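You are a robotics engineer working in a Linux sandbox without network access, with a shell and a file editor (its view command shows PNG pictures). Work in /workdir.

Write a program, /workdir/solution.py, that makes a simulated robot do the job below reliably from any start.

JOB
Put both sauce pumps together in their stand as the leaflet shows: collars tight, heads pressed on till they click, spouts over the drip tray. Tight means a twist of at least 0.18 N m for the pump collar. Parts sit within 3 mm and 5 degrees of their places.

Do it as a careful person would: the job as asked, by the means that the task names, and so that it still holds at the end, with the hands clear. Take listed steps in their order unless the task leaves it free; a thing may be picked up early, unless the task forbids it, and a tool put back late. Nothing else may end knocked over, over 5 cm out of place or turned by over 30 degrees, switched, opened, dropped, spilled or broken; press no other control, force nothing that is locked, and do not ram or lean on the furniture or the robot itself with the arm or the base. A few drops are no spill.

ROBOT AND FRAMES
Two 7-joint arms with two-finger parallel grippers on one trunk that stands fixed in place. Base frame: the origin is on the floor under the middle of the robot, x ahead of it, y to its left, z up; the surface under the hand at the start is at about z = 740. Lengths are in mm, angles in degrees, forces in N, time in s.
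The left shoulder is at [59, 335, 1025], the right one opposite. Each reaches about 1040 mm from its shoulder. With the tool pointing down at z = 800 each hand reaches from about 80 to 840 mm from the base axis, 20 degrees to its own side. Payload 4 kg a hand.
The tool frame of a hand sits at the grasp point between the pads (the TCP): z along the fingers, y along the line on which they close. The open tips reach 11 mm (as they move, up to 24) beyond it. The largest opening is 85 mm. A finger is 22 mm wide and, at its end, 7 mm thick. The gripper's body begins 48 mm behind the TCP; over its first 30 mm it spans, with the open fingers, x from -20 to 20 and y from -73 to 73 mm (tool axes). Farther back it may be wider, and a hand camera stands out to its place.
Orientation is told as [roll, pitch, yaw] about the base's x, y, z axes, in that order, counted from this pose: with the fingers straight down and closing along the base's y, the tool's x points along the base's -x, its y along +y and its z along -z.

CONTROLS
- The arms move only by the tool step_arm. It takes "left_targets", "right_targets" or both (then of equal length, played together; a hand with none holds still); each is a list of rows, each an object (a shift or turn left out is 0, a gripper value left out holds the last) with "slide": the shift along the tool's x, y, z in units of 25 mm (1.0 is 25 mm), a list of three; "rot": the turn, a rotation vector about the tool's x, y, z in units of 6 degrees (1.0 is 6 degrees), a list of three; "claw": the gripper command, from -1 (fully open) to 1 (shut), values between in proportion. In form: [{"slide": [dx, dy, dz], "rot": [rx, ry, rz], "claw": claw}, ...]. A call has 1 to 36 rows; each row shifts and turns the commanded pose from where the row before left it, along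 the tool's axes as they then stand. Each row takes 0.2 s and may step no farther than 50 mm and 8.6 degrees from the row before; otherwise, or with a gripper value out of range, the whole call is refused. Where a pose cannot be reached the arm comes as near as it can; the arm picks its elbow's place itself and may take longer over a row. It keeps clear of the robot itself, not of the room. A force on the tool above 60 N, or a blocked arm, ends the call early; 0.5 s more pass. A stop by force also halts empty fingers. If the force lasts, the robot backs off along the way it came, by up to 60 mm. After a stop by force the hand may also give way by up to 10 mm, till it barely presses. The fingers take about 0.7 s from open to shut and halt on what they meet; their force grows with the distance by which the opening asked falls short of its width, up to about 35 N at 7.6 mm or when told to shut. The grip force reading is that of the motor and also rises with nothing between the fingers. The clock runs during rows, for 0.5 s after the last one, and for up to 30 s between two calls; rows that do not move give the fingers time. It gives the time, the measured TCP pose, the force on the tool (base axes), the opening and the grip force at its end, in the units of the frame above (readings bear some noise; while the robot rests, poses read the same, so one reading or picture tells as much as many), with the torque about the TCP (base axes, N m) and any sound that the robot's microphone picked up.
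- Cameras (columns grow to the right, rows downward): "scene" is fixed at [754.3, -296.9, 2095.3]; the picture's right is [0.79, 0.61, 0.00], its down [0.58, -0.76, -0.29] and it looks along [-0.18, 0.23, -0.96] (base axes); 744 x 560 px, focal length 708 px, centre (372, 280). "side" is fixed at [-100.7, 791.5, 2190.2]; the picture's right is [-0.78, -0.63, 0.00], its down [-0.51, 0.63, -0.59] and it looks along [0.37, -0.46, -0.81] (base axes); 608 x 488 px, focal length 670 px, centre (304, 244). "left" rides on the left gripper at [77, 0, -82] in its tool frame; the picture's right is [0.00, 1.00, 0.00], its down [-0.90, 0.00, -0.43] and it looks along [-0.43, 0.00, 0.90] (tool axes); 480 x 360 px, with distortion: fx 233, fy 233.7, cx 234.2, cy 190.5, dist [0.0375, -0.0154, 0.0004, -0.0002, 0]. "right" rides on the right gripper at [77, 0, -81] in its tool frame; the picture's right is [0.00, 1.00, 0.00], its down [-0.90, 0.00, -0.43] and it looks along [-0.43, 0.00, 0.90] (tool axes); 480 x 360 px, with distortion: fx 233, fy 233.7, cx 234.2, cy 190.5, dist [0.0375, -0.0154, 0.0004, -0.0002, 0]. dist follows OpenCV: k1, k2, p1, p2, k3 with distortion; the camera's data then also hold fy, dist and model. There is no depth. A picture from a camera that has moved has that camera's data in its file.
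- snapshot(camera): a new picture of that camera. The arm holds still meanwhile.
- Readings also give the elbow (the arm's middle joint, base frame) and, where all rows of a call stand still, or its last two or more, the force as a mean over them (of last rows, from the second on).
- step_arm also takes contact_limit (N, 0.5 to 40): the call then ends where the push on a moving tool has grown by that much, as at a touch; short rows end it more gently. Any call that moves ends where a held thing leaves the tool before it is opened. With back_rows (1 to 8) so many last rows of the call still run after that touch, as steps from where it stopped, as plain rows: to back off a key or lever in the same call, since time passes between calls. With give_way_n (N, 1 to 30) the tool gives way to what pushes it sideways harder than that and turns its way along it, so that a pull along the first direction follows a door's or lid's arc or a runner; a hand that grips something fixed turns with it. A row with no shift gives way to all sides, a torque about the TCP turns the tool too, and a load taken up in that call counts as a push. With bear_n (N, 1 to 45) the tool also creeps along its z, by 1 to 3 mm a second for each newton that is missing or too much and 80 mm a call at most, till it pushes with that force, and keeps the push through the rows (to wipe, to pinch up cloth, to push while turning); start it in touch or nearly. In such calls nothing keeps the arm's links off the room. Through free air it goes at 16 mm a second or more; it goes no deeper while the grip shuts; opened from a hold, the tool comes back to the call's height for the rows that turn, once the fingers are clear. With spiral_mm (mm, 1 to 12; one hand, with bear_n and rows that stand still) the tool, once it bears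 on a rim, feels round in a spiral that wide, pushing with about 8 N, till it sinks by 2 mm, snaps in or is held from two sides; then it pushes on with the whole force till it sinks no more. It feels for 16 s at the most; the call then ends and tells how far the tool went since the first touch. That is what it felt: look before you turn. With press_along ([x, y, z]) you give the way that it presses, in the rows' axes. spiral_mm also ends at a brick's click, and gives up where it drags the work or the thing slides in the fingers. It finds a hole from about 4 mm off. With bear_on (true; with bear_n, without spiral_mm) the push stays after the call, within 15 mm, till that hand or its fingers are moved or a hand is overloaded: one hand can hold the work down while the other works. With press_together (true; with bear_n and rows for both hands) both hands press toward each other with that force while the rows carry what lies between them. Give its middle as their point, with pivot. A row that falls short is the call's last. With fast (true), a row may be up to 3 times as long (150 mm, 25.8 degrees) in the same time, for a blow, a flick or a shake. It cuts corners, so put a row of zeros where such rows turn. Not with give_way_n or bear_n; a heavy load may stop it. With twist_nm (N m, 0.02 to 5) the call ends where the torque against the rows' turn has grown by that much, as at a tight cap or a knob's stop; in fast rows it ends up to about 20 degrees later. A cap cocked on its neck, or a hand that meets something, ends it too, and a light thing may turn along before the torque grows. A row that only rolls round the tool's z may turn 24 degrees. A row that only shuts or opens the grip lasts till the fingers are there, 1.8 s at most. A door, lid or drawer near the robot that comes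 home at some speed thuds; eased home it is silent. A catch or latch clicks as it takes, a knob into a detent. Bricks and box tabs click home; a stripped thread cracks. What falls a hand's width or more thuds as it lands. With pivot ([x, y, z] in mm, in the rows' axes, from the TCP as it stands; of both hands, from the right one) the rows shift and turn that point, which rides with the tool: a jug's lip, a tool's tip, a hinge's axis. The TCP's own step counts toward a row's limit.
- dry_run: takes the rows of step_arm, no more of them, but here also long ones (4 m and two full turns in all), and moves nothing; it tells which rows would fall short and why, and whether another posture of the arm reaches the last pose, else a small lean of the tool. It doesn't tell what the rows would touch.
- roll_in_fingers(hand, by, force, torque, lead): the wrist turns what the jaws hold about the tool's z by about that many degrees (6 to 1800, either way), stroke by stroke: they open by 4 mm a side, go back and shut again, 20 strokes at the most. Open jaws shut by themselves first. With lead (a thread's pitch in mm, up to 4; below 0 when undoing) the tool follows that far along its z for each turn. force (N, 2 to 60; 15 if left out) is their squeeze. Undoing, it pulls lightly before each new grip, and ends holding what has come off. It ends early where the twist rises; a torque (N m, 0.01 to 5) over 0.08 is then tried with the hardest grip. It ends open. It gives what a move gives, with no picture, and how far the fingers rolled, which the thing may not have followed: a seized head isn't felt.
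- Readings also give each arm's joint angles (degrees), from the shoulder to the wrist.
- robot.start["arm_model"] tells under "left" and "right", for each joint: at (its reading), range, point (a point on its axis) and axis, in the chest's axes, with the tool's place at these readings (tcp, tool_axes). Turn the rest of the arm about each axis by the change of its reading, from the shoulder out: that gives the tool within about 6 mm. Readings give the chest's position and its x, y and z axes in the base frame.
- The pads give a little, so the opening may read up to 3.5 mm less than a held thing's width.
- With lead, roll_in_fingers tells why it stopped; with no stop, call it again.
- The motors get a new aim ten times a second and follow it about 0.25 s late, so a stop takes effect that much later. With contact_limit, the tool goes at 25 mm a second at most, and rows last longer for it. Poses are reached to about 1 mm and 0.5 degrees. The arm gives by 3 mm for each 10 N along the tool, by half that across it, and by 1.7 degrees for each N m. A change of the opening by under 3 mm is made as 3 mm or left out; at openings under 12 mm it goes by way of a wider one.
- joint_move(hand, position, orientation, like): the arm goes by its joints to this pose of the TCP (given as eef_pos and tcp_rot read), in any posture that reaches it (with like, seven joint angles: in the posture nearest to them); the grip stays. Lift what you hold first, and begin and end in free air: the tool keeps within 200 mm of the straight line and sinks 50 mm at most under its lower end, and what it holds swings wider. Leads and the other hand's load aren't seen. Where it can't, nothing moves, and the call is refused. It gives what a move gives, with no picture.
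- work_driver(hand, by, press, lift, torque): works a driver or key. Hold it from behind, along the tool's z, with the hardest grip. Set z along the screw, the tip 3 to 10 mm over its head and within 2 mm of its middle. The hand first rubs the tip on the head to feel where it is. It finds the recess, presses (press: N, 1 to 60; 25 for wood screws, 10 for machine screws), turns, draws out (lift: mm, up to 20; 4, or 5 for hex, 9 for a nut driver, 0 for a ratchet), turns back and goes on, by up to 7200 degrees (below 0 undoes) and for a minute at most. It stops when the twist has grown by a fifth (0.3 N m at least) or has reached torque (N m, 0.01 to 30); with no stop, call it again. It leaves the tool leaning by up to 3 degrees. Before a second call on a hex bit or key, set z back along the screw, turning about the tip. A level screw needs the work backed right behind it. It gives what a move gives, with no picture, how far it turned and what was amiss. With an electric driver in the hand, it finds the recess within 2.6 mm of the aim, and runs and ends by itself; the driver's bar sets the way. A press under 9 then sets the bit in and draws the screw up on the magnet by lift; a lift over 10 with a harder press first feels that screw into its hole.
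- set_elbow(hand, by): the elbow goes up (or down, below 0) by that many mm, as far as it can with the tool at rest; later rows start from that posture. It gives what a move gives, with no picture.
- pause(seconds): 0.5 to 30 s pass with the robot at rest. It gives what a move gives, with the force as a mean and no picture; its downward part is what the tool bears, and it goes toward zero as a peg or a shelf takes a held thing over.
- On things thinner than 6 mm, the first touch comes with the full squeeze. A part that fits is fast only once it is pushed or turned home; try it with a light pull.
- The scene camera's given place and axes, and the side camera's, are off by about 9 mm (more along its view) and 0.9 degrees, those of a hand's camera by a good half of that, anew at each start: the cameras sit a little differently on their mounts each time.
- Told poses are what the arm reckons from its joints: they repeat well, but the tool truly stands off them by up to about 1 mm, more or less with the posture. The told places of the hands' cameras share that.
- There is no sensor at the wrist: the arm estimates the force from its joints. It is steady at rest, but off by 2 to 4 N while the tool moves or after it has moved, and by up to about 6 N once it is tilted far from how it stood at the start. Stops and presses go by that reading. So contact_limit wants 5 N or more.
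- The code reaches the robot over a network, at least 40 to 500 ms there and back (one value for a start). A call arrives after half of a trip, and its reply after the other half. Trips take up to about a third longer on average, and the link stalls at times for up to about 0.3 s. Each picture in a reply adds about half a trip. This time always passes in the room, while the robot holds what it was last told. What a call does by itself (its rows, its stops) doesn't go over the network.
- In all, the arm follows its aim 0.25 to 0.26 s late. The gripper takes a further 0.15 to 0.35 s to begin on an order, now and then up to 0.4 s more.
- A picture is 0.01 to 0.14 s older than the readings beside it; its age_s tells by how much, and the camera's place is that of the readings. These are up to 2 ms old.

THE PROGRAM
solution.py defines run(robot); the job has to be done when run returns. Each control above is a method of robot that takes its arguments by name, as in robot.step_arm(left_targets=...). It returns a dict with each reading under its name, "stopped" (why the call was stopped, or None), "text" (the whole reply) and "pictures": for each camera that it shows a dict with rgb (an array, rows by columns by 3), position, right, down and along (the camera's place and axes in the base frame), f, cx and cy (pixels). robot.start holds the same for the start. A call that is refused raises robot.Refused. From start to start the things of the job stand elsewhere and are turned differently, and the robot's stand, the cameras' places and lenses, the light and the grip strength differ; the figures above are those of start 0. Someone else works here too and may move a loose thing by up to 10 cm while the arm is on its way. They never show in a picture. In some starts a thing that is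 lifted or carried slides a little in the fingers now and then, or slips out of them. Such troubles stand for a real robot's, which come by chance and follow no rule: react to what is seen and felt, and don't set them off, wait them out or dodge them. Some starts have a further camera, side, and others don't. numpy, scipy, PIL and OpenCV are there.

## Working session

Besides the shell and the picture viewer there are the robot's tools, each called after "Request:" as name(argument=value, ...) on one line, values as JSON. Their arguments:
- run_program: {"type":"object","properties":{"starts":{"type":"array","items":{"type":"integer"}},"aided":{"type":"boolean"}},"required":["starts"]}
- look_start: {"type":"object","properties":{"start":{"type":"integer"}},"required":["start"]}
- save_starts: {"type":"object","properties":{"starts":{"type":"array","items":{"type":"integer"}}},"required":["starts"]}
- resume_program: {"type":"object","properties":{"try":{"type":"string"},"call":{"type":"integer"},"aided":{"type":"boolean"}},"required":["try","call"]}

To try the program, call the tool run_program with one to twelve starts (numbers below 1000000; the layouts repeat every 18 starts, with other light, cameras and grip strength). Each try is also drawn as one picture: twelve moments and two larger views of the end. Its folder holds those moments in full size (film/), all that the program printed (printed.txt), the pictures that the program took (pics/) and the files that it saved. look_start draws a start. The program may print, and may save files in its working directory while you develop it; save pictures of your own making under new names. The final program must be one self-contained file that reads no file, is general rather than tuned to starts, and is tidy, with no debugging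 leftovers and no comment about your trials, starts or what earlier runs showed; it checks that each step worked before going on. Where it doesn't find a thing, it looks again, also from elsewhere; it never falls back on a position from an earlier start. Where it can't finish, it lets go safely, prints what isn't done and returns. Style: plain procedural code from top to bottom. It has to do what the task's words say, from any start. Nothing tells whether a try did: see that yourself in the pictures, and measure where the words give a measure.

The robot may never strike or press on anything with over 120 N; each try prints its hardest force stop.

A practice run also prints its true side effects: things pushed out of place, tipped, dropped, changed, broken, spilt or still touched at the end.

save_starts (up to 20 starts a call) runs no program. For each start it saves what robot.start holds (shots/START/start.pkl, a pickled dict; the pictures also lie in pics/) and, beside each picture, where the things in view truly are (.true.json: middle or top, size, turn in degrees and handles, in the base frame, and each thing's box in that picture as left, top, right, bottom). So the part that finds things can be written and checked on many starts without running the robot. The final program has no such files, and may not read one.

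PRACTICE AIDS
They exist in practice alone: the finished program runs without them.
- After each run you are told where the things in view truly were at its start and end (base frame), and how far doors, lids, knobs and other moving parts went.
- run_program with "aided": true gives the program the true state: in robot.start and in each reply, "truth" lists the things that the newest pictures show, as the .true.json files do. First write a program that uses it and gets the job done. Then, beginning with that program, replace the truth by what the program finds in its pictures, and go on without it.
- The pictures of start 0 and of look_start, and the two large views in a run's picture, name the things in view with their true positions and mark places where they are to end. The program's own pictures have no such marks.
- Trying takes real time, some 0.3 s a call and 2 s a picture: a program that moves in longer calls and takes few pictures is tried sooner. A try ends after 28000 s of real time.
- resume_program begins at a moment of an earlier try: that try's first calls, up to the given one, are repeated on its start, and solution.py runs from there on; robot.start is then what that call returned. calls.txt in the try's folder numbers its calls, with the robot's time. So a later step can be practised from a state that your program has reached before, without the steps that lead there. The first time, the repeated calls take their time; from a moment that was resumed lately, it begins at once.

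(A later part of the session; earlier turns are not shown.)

View /workdir/v/a.png

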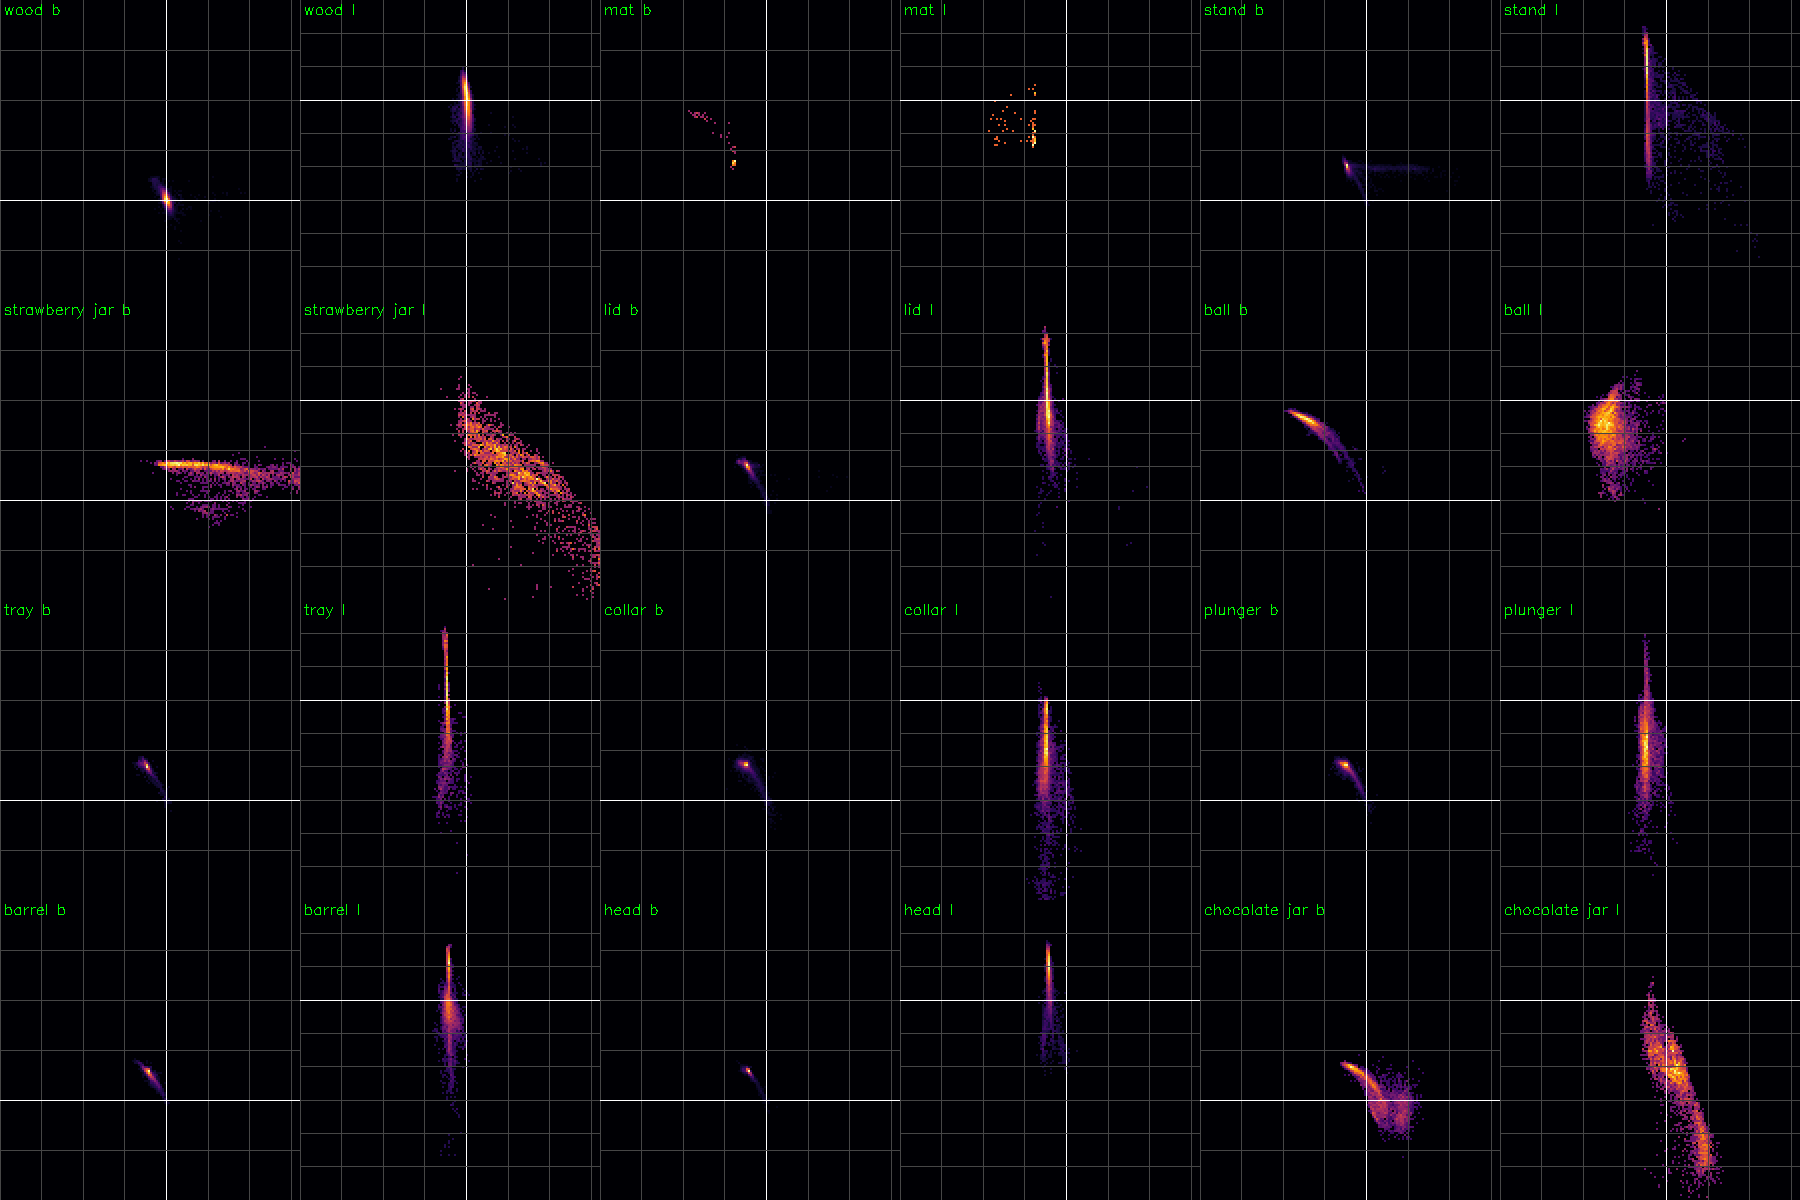

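```bash
cd /workdir && ls && cat src/a_base.py src/b_arm.py
```

```text
bodies.pkl
body.py
cal.pkl
col.pkl
dev.py
g1.pkl
g1.py
g2.py
g3.pkl
g3.py
g4.py
geo.py
lib0.py
lib1.py
mont.py
off.py
ortho.py
pics
prog.py
rec.py
runs
shots
solution.py
src
start0
t1.py
t2.py
t3.py
t4.py
t5.py
v
vis.py
"""Assembles the two sauce pumps in their stand, in the order of the leaflet.

Parts are found and measured by fitting their outlines to pictures of the hand cameras.
Lengths are in mm, angles in degrees; a pose is a 4 x 4 matrix in the base frame.
"""
import itertools

import cv2
import numpy as np
from scipy.spatial import cKDTree
from scipy.spatial.transform import Rotation

X, Y, Z = np.eye(3)
inv = np.linalg.inv
norm = np.linalg.norm

HANDS = ('left', 'right')
SIDE = {'left': 1, 'right': -1}
OTHER = {'left': 'right', 'right': 'left'}
TABLE = 740.0


# ---------------------------------------------------------------- poses

def unit(v):
    return v / (norm(v, axis=-1, keepdims=True) + 1e-12)


def shift(x=0.0, y=0.0, z=0.0):
    T = np.eye(4)
    T[:3, 3] = x, y, z
    return T


def turn(axis, degrees):
    T = np.eye(4)
    T[:3, :3] = Rotation.from_rotvec(np.radians(degrees) * np.asarray(axis, float)).as_matrix()
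    return T


def frame(x_axis, z_axis, origin):
    T = shift(*origin)
    T[:3, :3] = np.stack([x_axis, np.cross(z_axis, x_axis), z_axis], 1)
    return T


def nudge(d):
    """The pose of a small motion: three shifts, then a rotation vector in degrees."""
    return shift(*d[:3]) @ turn(d[3:], 1)


def motion(T):
    """The inverse of nudge."""
    return np.r_[T[:3, 3], Rotation.from_matrix(T[:3, :3]).as_rotvec(degrees=True)]


def apply(T, points):
    return points @ T[:3, :3].T + T[:3, 3]


def angle(a, b):
    return np.degrees(np.arccos(np.clip(unit(a) @ unit(b), -1, 1)))


DOWN = turn(Y, 180)

# ---------------------------------------------------------------- arms

robot = None
reading = {}    # the newest readings
aim = {}        # the pose that each hand has been told to take


def call(name, **arguments):
    reading.update(getattr(robot, name)(**arguments))
    return reading


def tool(hand):
    T = shift(*reading[hand + '_eef_pos'])
    T[:3, :3] = Rotation.from_euler('xyz', reading[hand + '_tcp_rot'], degrees=True).as_matrix()
    return T @ DOWN


def forearm(hand, point, along):
    """Wrist, stretch of the arm and direction of the forearm, with the elbow up."""
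    shoulder = np.array([59, 335 * SIDE[hand], 1025])
    wrist = point - 309.5 * along
    stretch = norm(wrist - shoulder)
    out = unit(wrist - shoulder)
    ahead = min((421 ** 2 - 314.5 ** 2 + stretch ** 2) / (2 * stretch), 420)
    elbow = shoulder + ahead * out + np.sqrt(421 ** 2 - ahead ** 2) * unit(Z - out[2] * out)
    return wrist, stretch, unit(wrist - elbow)


def wrist_roll(hand, T):
    hinge = np.cross(forearm(hand, T[:3, 3], T[:3, 2])[2], T[:3, 2]) @ T[:3, :3]
    return (90 - np.degrees(np.arctan2(hinge[1], hinge[0]))) % 360 - 180


def pose_with_roll(hand, point, along, roll):
    hinge = unit(np.cross(forearm(hand, point, along)[2], along))
    return frame(hinge, along, point) @ turn(Z, roll + 90)


def rows_through(start, poses, step=40.0, swing=8.0):
    rows = []
    for goal in poses:
        d = motion(inv(start) @ goal)
        count = int(max(1, np.ceil(norm(d[:3]) / step), np.ceil(norm(d[3:]) / swing)))
        for i in range(count):
            slide = d[:3] @ turn(d[3:], i / count)[:3, :3] / count
            rows.append({'slide': (slide / 25).tolist(), 'rot': (d[3:] / count / 6).tolist()})
        start = goal
    return rows


def move(hand, *poses, step=40.0, **options):
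    """Goes through the poses on straight lines; returns why the arm stopped early, or None."""
    rows = rows_through(aim[hand], poses, step) + [{}]
    for i in range(0, len(rows), 36):
        stopped = call('step_arm', **{hand + '_targets': rows[i:i + 36]}, **options)['stopped']
        if stopped:
            break
    error = motion(inv(poses[-1]) @ tool(hand))
    if stopped or 'bear_n' in options or norm(error[:3]) > 3 or norm(error[3:]) > 2:
        aim[hand] = tool(hand)
    else:
        aim[hand] = poses[-1] @ nudge(0.3 * error)
    return stopped


def sweep(hand, start, goal):
    """Poses on the straight way to a goal, turning the way round that the wrist allows."""
    rolls = wrist_roll(hand, start), wrist_roll(hand, goal)
    if start is aim[hand]:
        true = SIDE[hand] * reading[hand + '_joint angles'][6]
        rolls = rolls[0] + 360 * round((true - rolls[0]) / 360), rolls[1]
    count = int(1 + max(norm(goal[:3, 3] - start[:3, 3]) / 36, abs(rolls[1] - rolls[0]) / 6.5,
                        angle(start[:3, 2], goal[:3, 2]) / 5))
    return [pose_with_roll(hand, start[:3, 3] * (1 - t) + goal[:3, 3] * t,
                           unit(start[:3, 2] * (1 - t) + goal[:3, 2] * t), rolls[0] * (1 - t) + rolls[1] * t)
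            for t in np.arange(1, count + 1) / count]


def keep_elbow_up(hand):
    T = tool(hand)
    wrist, _, direction = forearm(hand, T[:3, 3], T[:3, 2])
    off = np.array(reading[hand + '_elbow']) - (wrist - 314.5 * direction)
    if norm(off) > 70 or off[1] * SIDE[hand] > 40:
        call('set_elbow', hand=hand, by=max(-off[2], 0) + 10)
        aim[hand] = tool(hand)
```

```bash
cd /workdir && cat src/c_shape.py src/d_see.py
```

```text
# ---------------------------------------------------------------- shapes

def box(width, depth, bottom, top, x=0.0, y=0.0, edges='tbs', hole=None):
    """A solid; edges names those that show in pictures: top, bottom, sides."""
    return dict(T=shift(x, y, (bottom + top) / 2), half=np.array([width, depth, top - bottom]) / 2,
                round=False, edges=edges, hole=hole)


def rod(radius, bottom, top, x=0.0, y=0.0, edges='tbs', hole=None):
    return dict(box(2 * radius, 2 * radius, bottom, top, x, y, edges, hole), round=True)


def pipe(radius, start, end):
    start, end = np.array(start, float), np.array(end, float)
    return dict(rod(radius, 0, norm(end - start), edges='s'), T=frame(X, unit(end - start), (start + end) / 2))


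def rectangle(width, depth, z, x, y):
    return box(width, depth, z, z, x, y, 't')


def line(a, b, gap):
    count = max(2, int(norm(b - a) / gap))
    return a + np.outer(np.arange(count) + 0.5, b - a) / count, np.tile(unit(b - a), (count, 1))


def creases(solid, gap):
    """Points on the sharp edges of a solid, with the directions of these edges."""
    a, b, c = solid['half']
    levels = [z for z, name in ((c, 't'), (-c, 'b')) if name in solid['edges']]
    pieces = []
    if solid['round']:
        t = np.linspace(0, 2 * np.pi, max(12, int(2 * np.pi * a / gap)), endpoint=False)
        ring = np.c_[np.cos(t), np.sin(t), 0 * t]
        pieces += [(a * ring + z * Z, np.cross(Z, ring)) for z in levels]
    else:
        corners = np.array([[a, b, 0], [-a, b, 0], [-a, -b, 0], [a, -b, 0]])
        for i, corner in enumerate(corners):
            pieces += [line(corner + z * Z, corners[i - 1] + z * Z, gap) for z in levels]
            if 's' in solid['edges']:
                pieces.append(line(corner - c * Z, corner + c * Z, gap))
    return [(apply(solid['T'], p), t @ solid['T'][:3, :3].T) for p, t in pieces]


def filling(solid, gap, inset):
    """A lattice of points through a solid, kept back from its outer faces by inset."""
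    half = np.maximum(solid['half'] - inset, 0)
    steps = [np.linspace(-h, h, 1 + int(np.ceil(2 * h / gap))) for h in half]
    points = np.stack(np.meshgrid(*steps), -1).reshape(-1, 3)
    if solid['round']:
        points[:, :2] *= (abs(points[:, :2]).max(1) / (norm(points[:, :2], axis=1) + 1e-9))[:, None]
    points = apply(solid['T'], points)
    if solid['hole']:
        hole = solid['hole']
        local = abs(apply(inv(hole['T']), points)) / (hole['half'] + 1e-6)
        across = norm(local[:, :2], axis=1) if hole['round'] else local[:, :2].max(1)
        points = points[(across >= 1) | (local[:, 2] > 1)]
    return points


def shape(solids, gap=2.0, ball=False):
    holes = [s['hole'] or box(0, 0, 0, 0) for s in solids]
    pieces = [piece for s in solids for q in (s, s['hole']) if q for piece in creases(q, gap)]
    both = solids + holes
    inside = np.vstack([filling(s, 4, 1.5) for s in solids])
    return dict(solids=solids, gap=gap, ball=ball, creases=pieces,
                into=inv(np.array([s['T'] for s in both])), half=np.array([s['half'] for s in both]),
                round=np.array([s['round'] for s in both]),
                inside=inside[np.linspace(0, len(inside) - 1, 60).astype(int)],
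                bulk=np.vstack([filling(s, 7, 0) for s in solids]))


def hidden(model, points, eye):
    """Which points the model hides from the eye; both are given in the model's frame."""
    count = len(model['solids'])
    half = (model['half'] + np.repeat([-0.08, 0.08], count)[:, None]).clip(0)[:, None]
    p = points @ model['into'][:, :3, :3].transpose(0, 2, 1) + model['into'][:, None, :3, 3]
    d = (model['into'][:, :3, :3] @ eye + model['into'][:, :3, 3])[:, None] - p + 1e-9
    middle, spread = -p / d, half / abs(d)
    near, far = middle - spread, middle + spread
    a = d[..., 0] ** 2 + d[..., 1] ** 2
    b = (p[..., 0] * d[..., 0] + p[..., 1] * d[..., 1]) / a
    root = np.sqrt((b * b - (p[..., 0] ** 2 + p[..., 1] ** 2 - half[..., 0] ** 2) / a).clip(0))
    circle = model['round'][:, None]
    enter = np.maximum(np.where(circle, -b - root, np.maximum(near[..., 0], near[..., 1])), near[..., 2]).clip(0)
    leave = np.minimum(np.where(circle, -b + root, np.minimum(far[..., 0], far[..., 1])), far[..., 2]).clip(None, 1)
    in_hole = np.minimum(leave[:count], leave[count:]) - np.maximum(enter[:count], enter[count:])
    return (leave[:count] - enter[:count] - in_hole.clip(0) > 1e-4).any(0)


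def outline(model, eye):
    """The model's edges as the eye sees them: points and directions."""
    if model['ball']:
        along = unit(eye)
        facing = frame(unit(np.cross(along, X + 0.01 * Y)), along, (0, 0, 0))
        return creases(dict(rod(7, 0, 0, edges='t'), T=facing), 1.5)[0]
    pieces = list(model['creases'])
    for solid, into in zip(model['solids'], model['into']):
        if solid['round'] and 's' in solid['edges']:
            radius, _, half = solid['half']
            x, y, _ = apply(into, eye)
            for sign in (1, -1):
                t = np.arctan2(y, x) + sign * np.arccos(min(1, radius / np.hypot(x, y)))
                ends = apply(solid['T'], np.array([[radius * np.cos(t), radius * np.sin(t), z] for z in (-half, half)]))
                pieces.append(line(*ends, model['gap']))
    points, directions = (np.vstack(column) for column in zip(*pieces))
    seen = ~hidden(model, points, eye)
    return points[seen], directions[seen]


def fingertip(width):
    """How far the fingers reach beyond the TCP."""
    return np.sqrt(57.5 ** 2 - (np.clip(width, 0, 86) / 2 - 5.5) ** 2) - 33


def gripper(width):
    """The hand as boxes in the tool frame; the first six are the fingers."""
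    tip, w = fingertip(width), width / 2
    fingers = [box(across, outer - inner, back, front, y=side * (outer + inner) / 2)
               for across, inner, outer, back, front in ((22, w, w + 7, tip - 7, tip),
                                                         (22, w, w + 13, tip - 38, tip - 7),
                                                         (38, max(w - 10, 0), w + 31, tip - 55, tip - 38))
               for side in (1, -1)]
    return fingers + [box(38, 2 * min(w + 52, 74), -95, min(tip - 55, -47)), box(76, 88, -150, -85),
                      box(26, 60, -120, -76, x=-45), box(62, 34, -112, -73, x=69),
                      box(135, 100, -180, -143, x=18), box(104, 104, -370, -150)]


POCKET_X, POCKET_Y, TRAY_Y = 48.0, 37.2, -53.8
JAR = shape([box(54, 74, 0, 78, hole=box(48.7, 69.5, 3, 78))], 3)
SHAPE = {
    'stand': shape([box(181, 163.6, 0, 8.3, edges='t'), rectangle(155.3, 46.5, 12.2, 0, TRAY_Y),
                    box(159.3, 51.4, 8.3, 12.2, 0, TRAY_Y, '', box(151.4, 42.7, 8.3, 12.2, 0, TRAY_Y, 'b'))] +
                   [s for x in (-POCKET_X, POCKET_X) for s in (
                       box(66.1, 86, 8.3, 45, x, POCKET_Y, hole=box(56.2, 76, 8.3, 45, x, POCKET_Y, 'b')),
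                       rectangle(59.7, 79.5, 45, x, POCKET_Y), rectangle(65.1, 16.9, 8.4, x, -16.9))], 4),
    'strawberry jar': JAR,
    'chocolate jar': JAR,
    'lid': shape([box(47, 67, 0, 6), box(58, 78, 6, 8.3, edges='tb'), rod(15.6, 8.3, 24, hole=rod(12, 0, 24))]),
    'barrel': shape([rod(10.9, 0, 85), rod(15, 85, 93, hole=rod(8.7, 85, 93, edges='t'))]),
    'ball': shape([rod(6, -5, 5, edges='')], ball=True),
    'plunger': shape([rod(6.4, 0, 13), rod(5.8, 13, 62.8, edges='s'), rod(13.5, 62.8, 66.5),
                      rod(5.6, 66.5, 91), rod(4, 91, 102)]),
    'collar': shape([rod(21, 0, 26.6, hole=rod(7, 0, 26.6, edges='t'))]),
    'head': shape([rod(11.7, 0, 22), rod(17, 22, 26.3), pipe(3.8, (0, -11.7, 17), (0, -83.6, 14.3)),
                   pipe(3.8, (0, -83.6, 14.3), (0, -85.5, 4.2))]),
    'tray': shape([box(150, 41, 0, 19)], 3),
}
for hand in HANDS:
    out = 65 * SIDE[hand]
    SHAPE[hand + ' mat'] = shape([box(328, 207, 0, 10, edges='t'), rod(9, 10, 14, 15, -out, 't', rod(6, 10, 14, 15, -out, 't')),
                                  rod(16, 10, 38, 15, out, 'ts', rod(12, 10, 38, 15, out, 't')),
                                  rod(12.5, 10, 38, 15, 0, 'ts', rod(8, 10, 38, 15, 0, 't'))], 3)

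# ---------------------------------------------------------------- pictures

mount = {hand: np.eye(4) for hand in HANDS}     # how each hand camera sits off its told place


def make_view(picture, hand, tool_pose, width):
    K = np.array([[picture['f'], 0, picture['cx']], [0, picture.get('fy', picture['f']), picture['cy']], [0, 0, 1]])
    rgb = np.asarray(picture['rgb'], np.uint8)
    maps = cv2.initUndistortRectifyMap(K, np.array(picture.get('dist', np.zeros(5)), float), None, K,
                                       rgb.shape[1::-1], cv2.CV_32FC1)
    rgb = cv2.remap(rgb, *maps, cv2.INTER_CUBIC, borderMode=cv2.BORDER_REPLICATE)
    smooth = cv2.GaussianBlur(rgb.astype(np.float32), (0, 0), 0.6)
    mixed = smooth @ np.array([[0.33, 0.8, 0.4], [0.34, -0.8, 0.4], [0.33, 0, -0.8]], np.float32)
    gx, gy = cv2.Scharr(mixed, -1, 1, 0, scale=1 / 32), cv2.Scharr(mixed, -1, 0, 1, scale=1 / 32)
    tensor = np.dstack([(gx * gx).sum(2), (gx * gy).sum(2), (gy * gy).sum(2)])
    tensor /= (cv2.GaussianBlur(smooth.mean(2), (0, 0), 8)[..., None] + 30) ** 2
    told = shift(*picture['position'])
    told[:3, :3] = Rotation.from_matrix(np.array([picture[k] for k in ('right', 'down', 'along')]).T).as_matrix()
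    lines = np.dstack([tensor[..., 0] - tensor[..., 2], 2 * tensor[..., 1]])
    lines = cv2.GaussianBlur(lines / (norm(lines, axis=2, keepdims=True) + 0.03 ** 2), (0, 0), 1.0)
    return dict(hand=hand, K=K, told=told, own=np.eye(4), tool=tool_pose, rgb=rgb, tensor=tensor, lines=lines,
                fingers=shape(gripper(width + 1)[:7], 1000))


def camera(view):
    return view['told'] @ mount[view['hand']] @ view['own']


def project(view, points):
    """Pixels of points given in the camera's frame."""
    K = view['K']
    return points[..., :2] / np.maximum(points[..., 2:], 1) * [K[0, 0], K[1, 1]] + K[:2, 2]


def sample(image, pixels, how=cv2.INTER_LINEAR):
    return cv2.remap(image, pixels.astype(np.float32), None, how)


def body(kind, pose):
    return dict(kind=kind, T=pose)


def visible_edges(view, thing, others=()):
    """The thing's edge points that the view shows: in its own frame, as pixels, and their normals there."""
    cam = camera(view)
    relative = inv(cam) @ thing['T']
    points, directions = outline(SHAPE[thing['kind']], inv(relative)[:3, 3])
    pixels = project(view, apply(relative, points))
    keep = (pixels > 4).all(1) & (pixels < np.array(view['rgb'].shape[1::-1]) - 5).all(1)
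    covers = [(view['fingers'], view['tool'])] + [(SHAPE[o['kind']], o['T']) for o in others if o is not thing]
    for model, pose in covers:
        if keep.any():
            keep[keep] = ~hidden(model, apply(inv(pose) @ thing['T'], points[keep]), apply(inv(pose), cam[:3, 3]))
    points, pixels = points[keep], pixels[keep]
    along = unit(project(view, apply(relative, points + 0.1 * directions[keep])) - pixels)
    return points, pixels, along[:, ::-1] * [1, -1]


def match_edges(view, pixels, normals, blur):
    """For each pixel, how far along its normal the picture has an edge, and how surely."""
    steps = np.arange(-int(3 * blur + 2), int(3 * blur + 2) + 0.1, 0.5)
    J = sample(view['tensor'], pixels[:, None] + steps[:, None] * normals[:, None], cv2.INTER_CUBIC)
    nx, ny = normals[:, :1], normals[:, 1:]
    across = J[..., 0] * nx ** 2 + 2 * J[..., 1] * nx * ny + J[..., 2] * ny ** 2
    strength = (across - 4 * (J[..., 0] + J[..., 2] - across)).clip(0)[:, 1:-1]
    g = np.sqrt(across.clip(1e-9))
    a, b, c = g[:, :-2], g[:, 1:-1], g[:, 2:]
    peak = (b > a) & (b >= c)
    place = steps[1:-1] + np.where(peak, 0.25 * (a - c) / np.minimum(a - 2 * b + c, -1e-9), 0)
    weight = peak * strength / (strength + 0.02 ** 2) * np.exp(-0.5 * (place / blur) ** 2)
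    total = weight.sum(1)
    return (weight * place).sum(1) / (total + 1e-9), total


def edge_equations(view, thing, others, blur):
    """Pixel errors of a thing's edges, their weights, and how they change as the thing or the camera moves."""
    points, pixels, normals = visible_edges(view, thing, others)
    if len(points) < 5:
        return np.zeros(0), np.zeros(0), np.zeros((0, 6)), np.zeros((0, 6))
    errors, sureness = match_edges(view, pixels, normals, blur)
    relative = inv(camera(view)) @ thing['T']
    seen = apply(relative, points)
    g = normals * view['K'].diagonal()[:2] / seen[:, 2:]
    g = np.c_[g, -(g * seen[:, :2]).sum(1) / seen[:, 2]]
    h = g @ relative[:3, :3]
    return (errors, sureness, np.c_[h, np.radians(np.cross(points, h))], -np.c_[g, np.radians(np.cross(seen, g))])


def fit(thing, views, blurs, slack, others=(), home=None):
    """Moves a thing onto its edges in the views and returns the share of its outline that they bear out.

    slack tells how far (mm and degrees, about its own axes) it is expected to lie from the pose home.
    """
    home = thing['T'] if home is None else home
    support = 0.0
    for blur in blurs:
        errors, sureness, J, _ = (np.concatenate(c) for c in zip(*(edge_equations(v, thing, others, blur) for v in views)))
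        if len(errors) < 8:
            return 0.0
        weights = sureness / (sureness + 0.15) / (0.6 + 0.3 * blur) ** 2
        prior = 1 / np.array(slack, float) ** 2
        A = J.T @ (J * weights[:, None]) + np.diag(prior)
        thing['T'] = thing['T'] @ nudge(np.linalg.solve(A, J.T @ (weights * errors) + prior * motion(inv(thing['T']) @ home)))
        support = np.minimum(sureness, 1).mean()
    return support


def lattice(*ranges):
    return np.array(list(itertools.product(*ranges)), float)


def shifted_pixels(view, points, shifts):
    """Pixels (shift, point) of points in the base frame under each of the shifts."""
    into = view['K'] @ inv(camera(view))[:3]
    a, b = (points @ into[:, :3].T + into[:, 3]).astype(np.float32), (shifts @ into[:, :3].T).astype(np.float32)
    depth = np.maximum(a[:, 2] + b[:, 2:], 1)
    return cv2.merge([(a[:, i] + b[:, i:i + 1]) / depth for i in (0, 1)])


def edge_scores(thing, views, shifts, others=(), most=70):
    """How well the thing's edges lie along those of the views, under each of the shifts."""
    total, count = np.zeros(len(shifts)), 20
    for view in views:
        points, _, normals = visible_edges(view, thing, others)
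        if len(points) > 5:
            every = 1 + len(points) // most
            points, (nx, ny) = points[::every], normals[::every].T
            lines = sample(view['lines'], shifted_pixels(view, apply(thing['T'], points), shifts))
            total += lines.reshape(len(shifts), -1) @ np.c_[nx * nx - ny * ny, 2 * nx * ny].ravel().astype(np.float32)
            count += len(points)
    return total / count


def calibrate(views, things, slacks, blurs):
    """Fits the cameras' mounts together with things that lie still on the table."""
    homes = [np.eye(4)] * (2 + len(views)) + [t['T'] for t in things]
    prior = 1 / np.concatenate([[4, 4, 8, 0.4, 0.4, 0.4]] * 2 + [[0.4, 0.4, 0.4, 0.06, 0.06, 0.06]] * len(views) + slacks) ** 2
    for blur in blurs:
        poses = [mount[hand] for hand in HANDS] + [v['own'] for v in views] + [t['T'] for t in things]
        A = np.diag(prior)
        b = prior * np.concatenate([motion(inv(pose) @ home) for pose, home in zip(poses, homes)])
        for (i, view), (j, thing) in itertools.product(enumerate(views, 2), enumerate(things, 2 + len(views))):
            errors, sureness, by_thing, by_camera = edge_equations(view, thing, things, blur)
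            weights = sureness / (sureness + 0.15) / (1 + 0.5 * blur) ** 2
            J = np.c_[by_camera, by_camera, by_thing]
            at = (6 * np.array([[HANDS.index(view['hand'])], [i], [j]]) + np.arange(6)).ravel()
            A[np.ix_(at, at)] += J.T @ (J * weights[:, None])
            b[at] += J.T @ (weights * errors)
        poses = [pose @ nudge(d) for pose, d in zip(poses, np.linalg.solve(A, b).reshape(-1, 6))]
        mount.update(zip(HANDS, poses))
        for view, pose in zip(views, poses[2:]):
            view['own'] = pose
        for thing, pose in zip(things, poses[2 + len(views):]):
            thing['T'] = pose


def align_on(stand, view):
    """Sets a view's own offset so that it shows the stand where that is thought to be."""
    shifts = lattice(np.arange(-20, 21, 2), np.arange(-20, 21, 2), np.arange(-10, 11, 5))
    tries = []
    for yaw in (-2, 0, 2):
        turned = body('stand', stand['T'] @ turn(Z, yaw))
        scores = edge_scores(turned, [view], shifts, most=200)
        seen = body('stand', shift(*shifts[scores.argmax()]) @ turned['T'])
        tries.append((fit(seen, [view], (2, 1.5, 1.5, 1, 1, 1, 0.7, 0.7), (5, 5, 5, 0.6, 0.6, 2)), seen['T']))
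    support, pose = max(tries, key=lambda t: t[0])
    view['own'] = view['own'] @ inv(camera(view)) @ stand['T'] @ inv(pose) @ camera(view)
    return support
```

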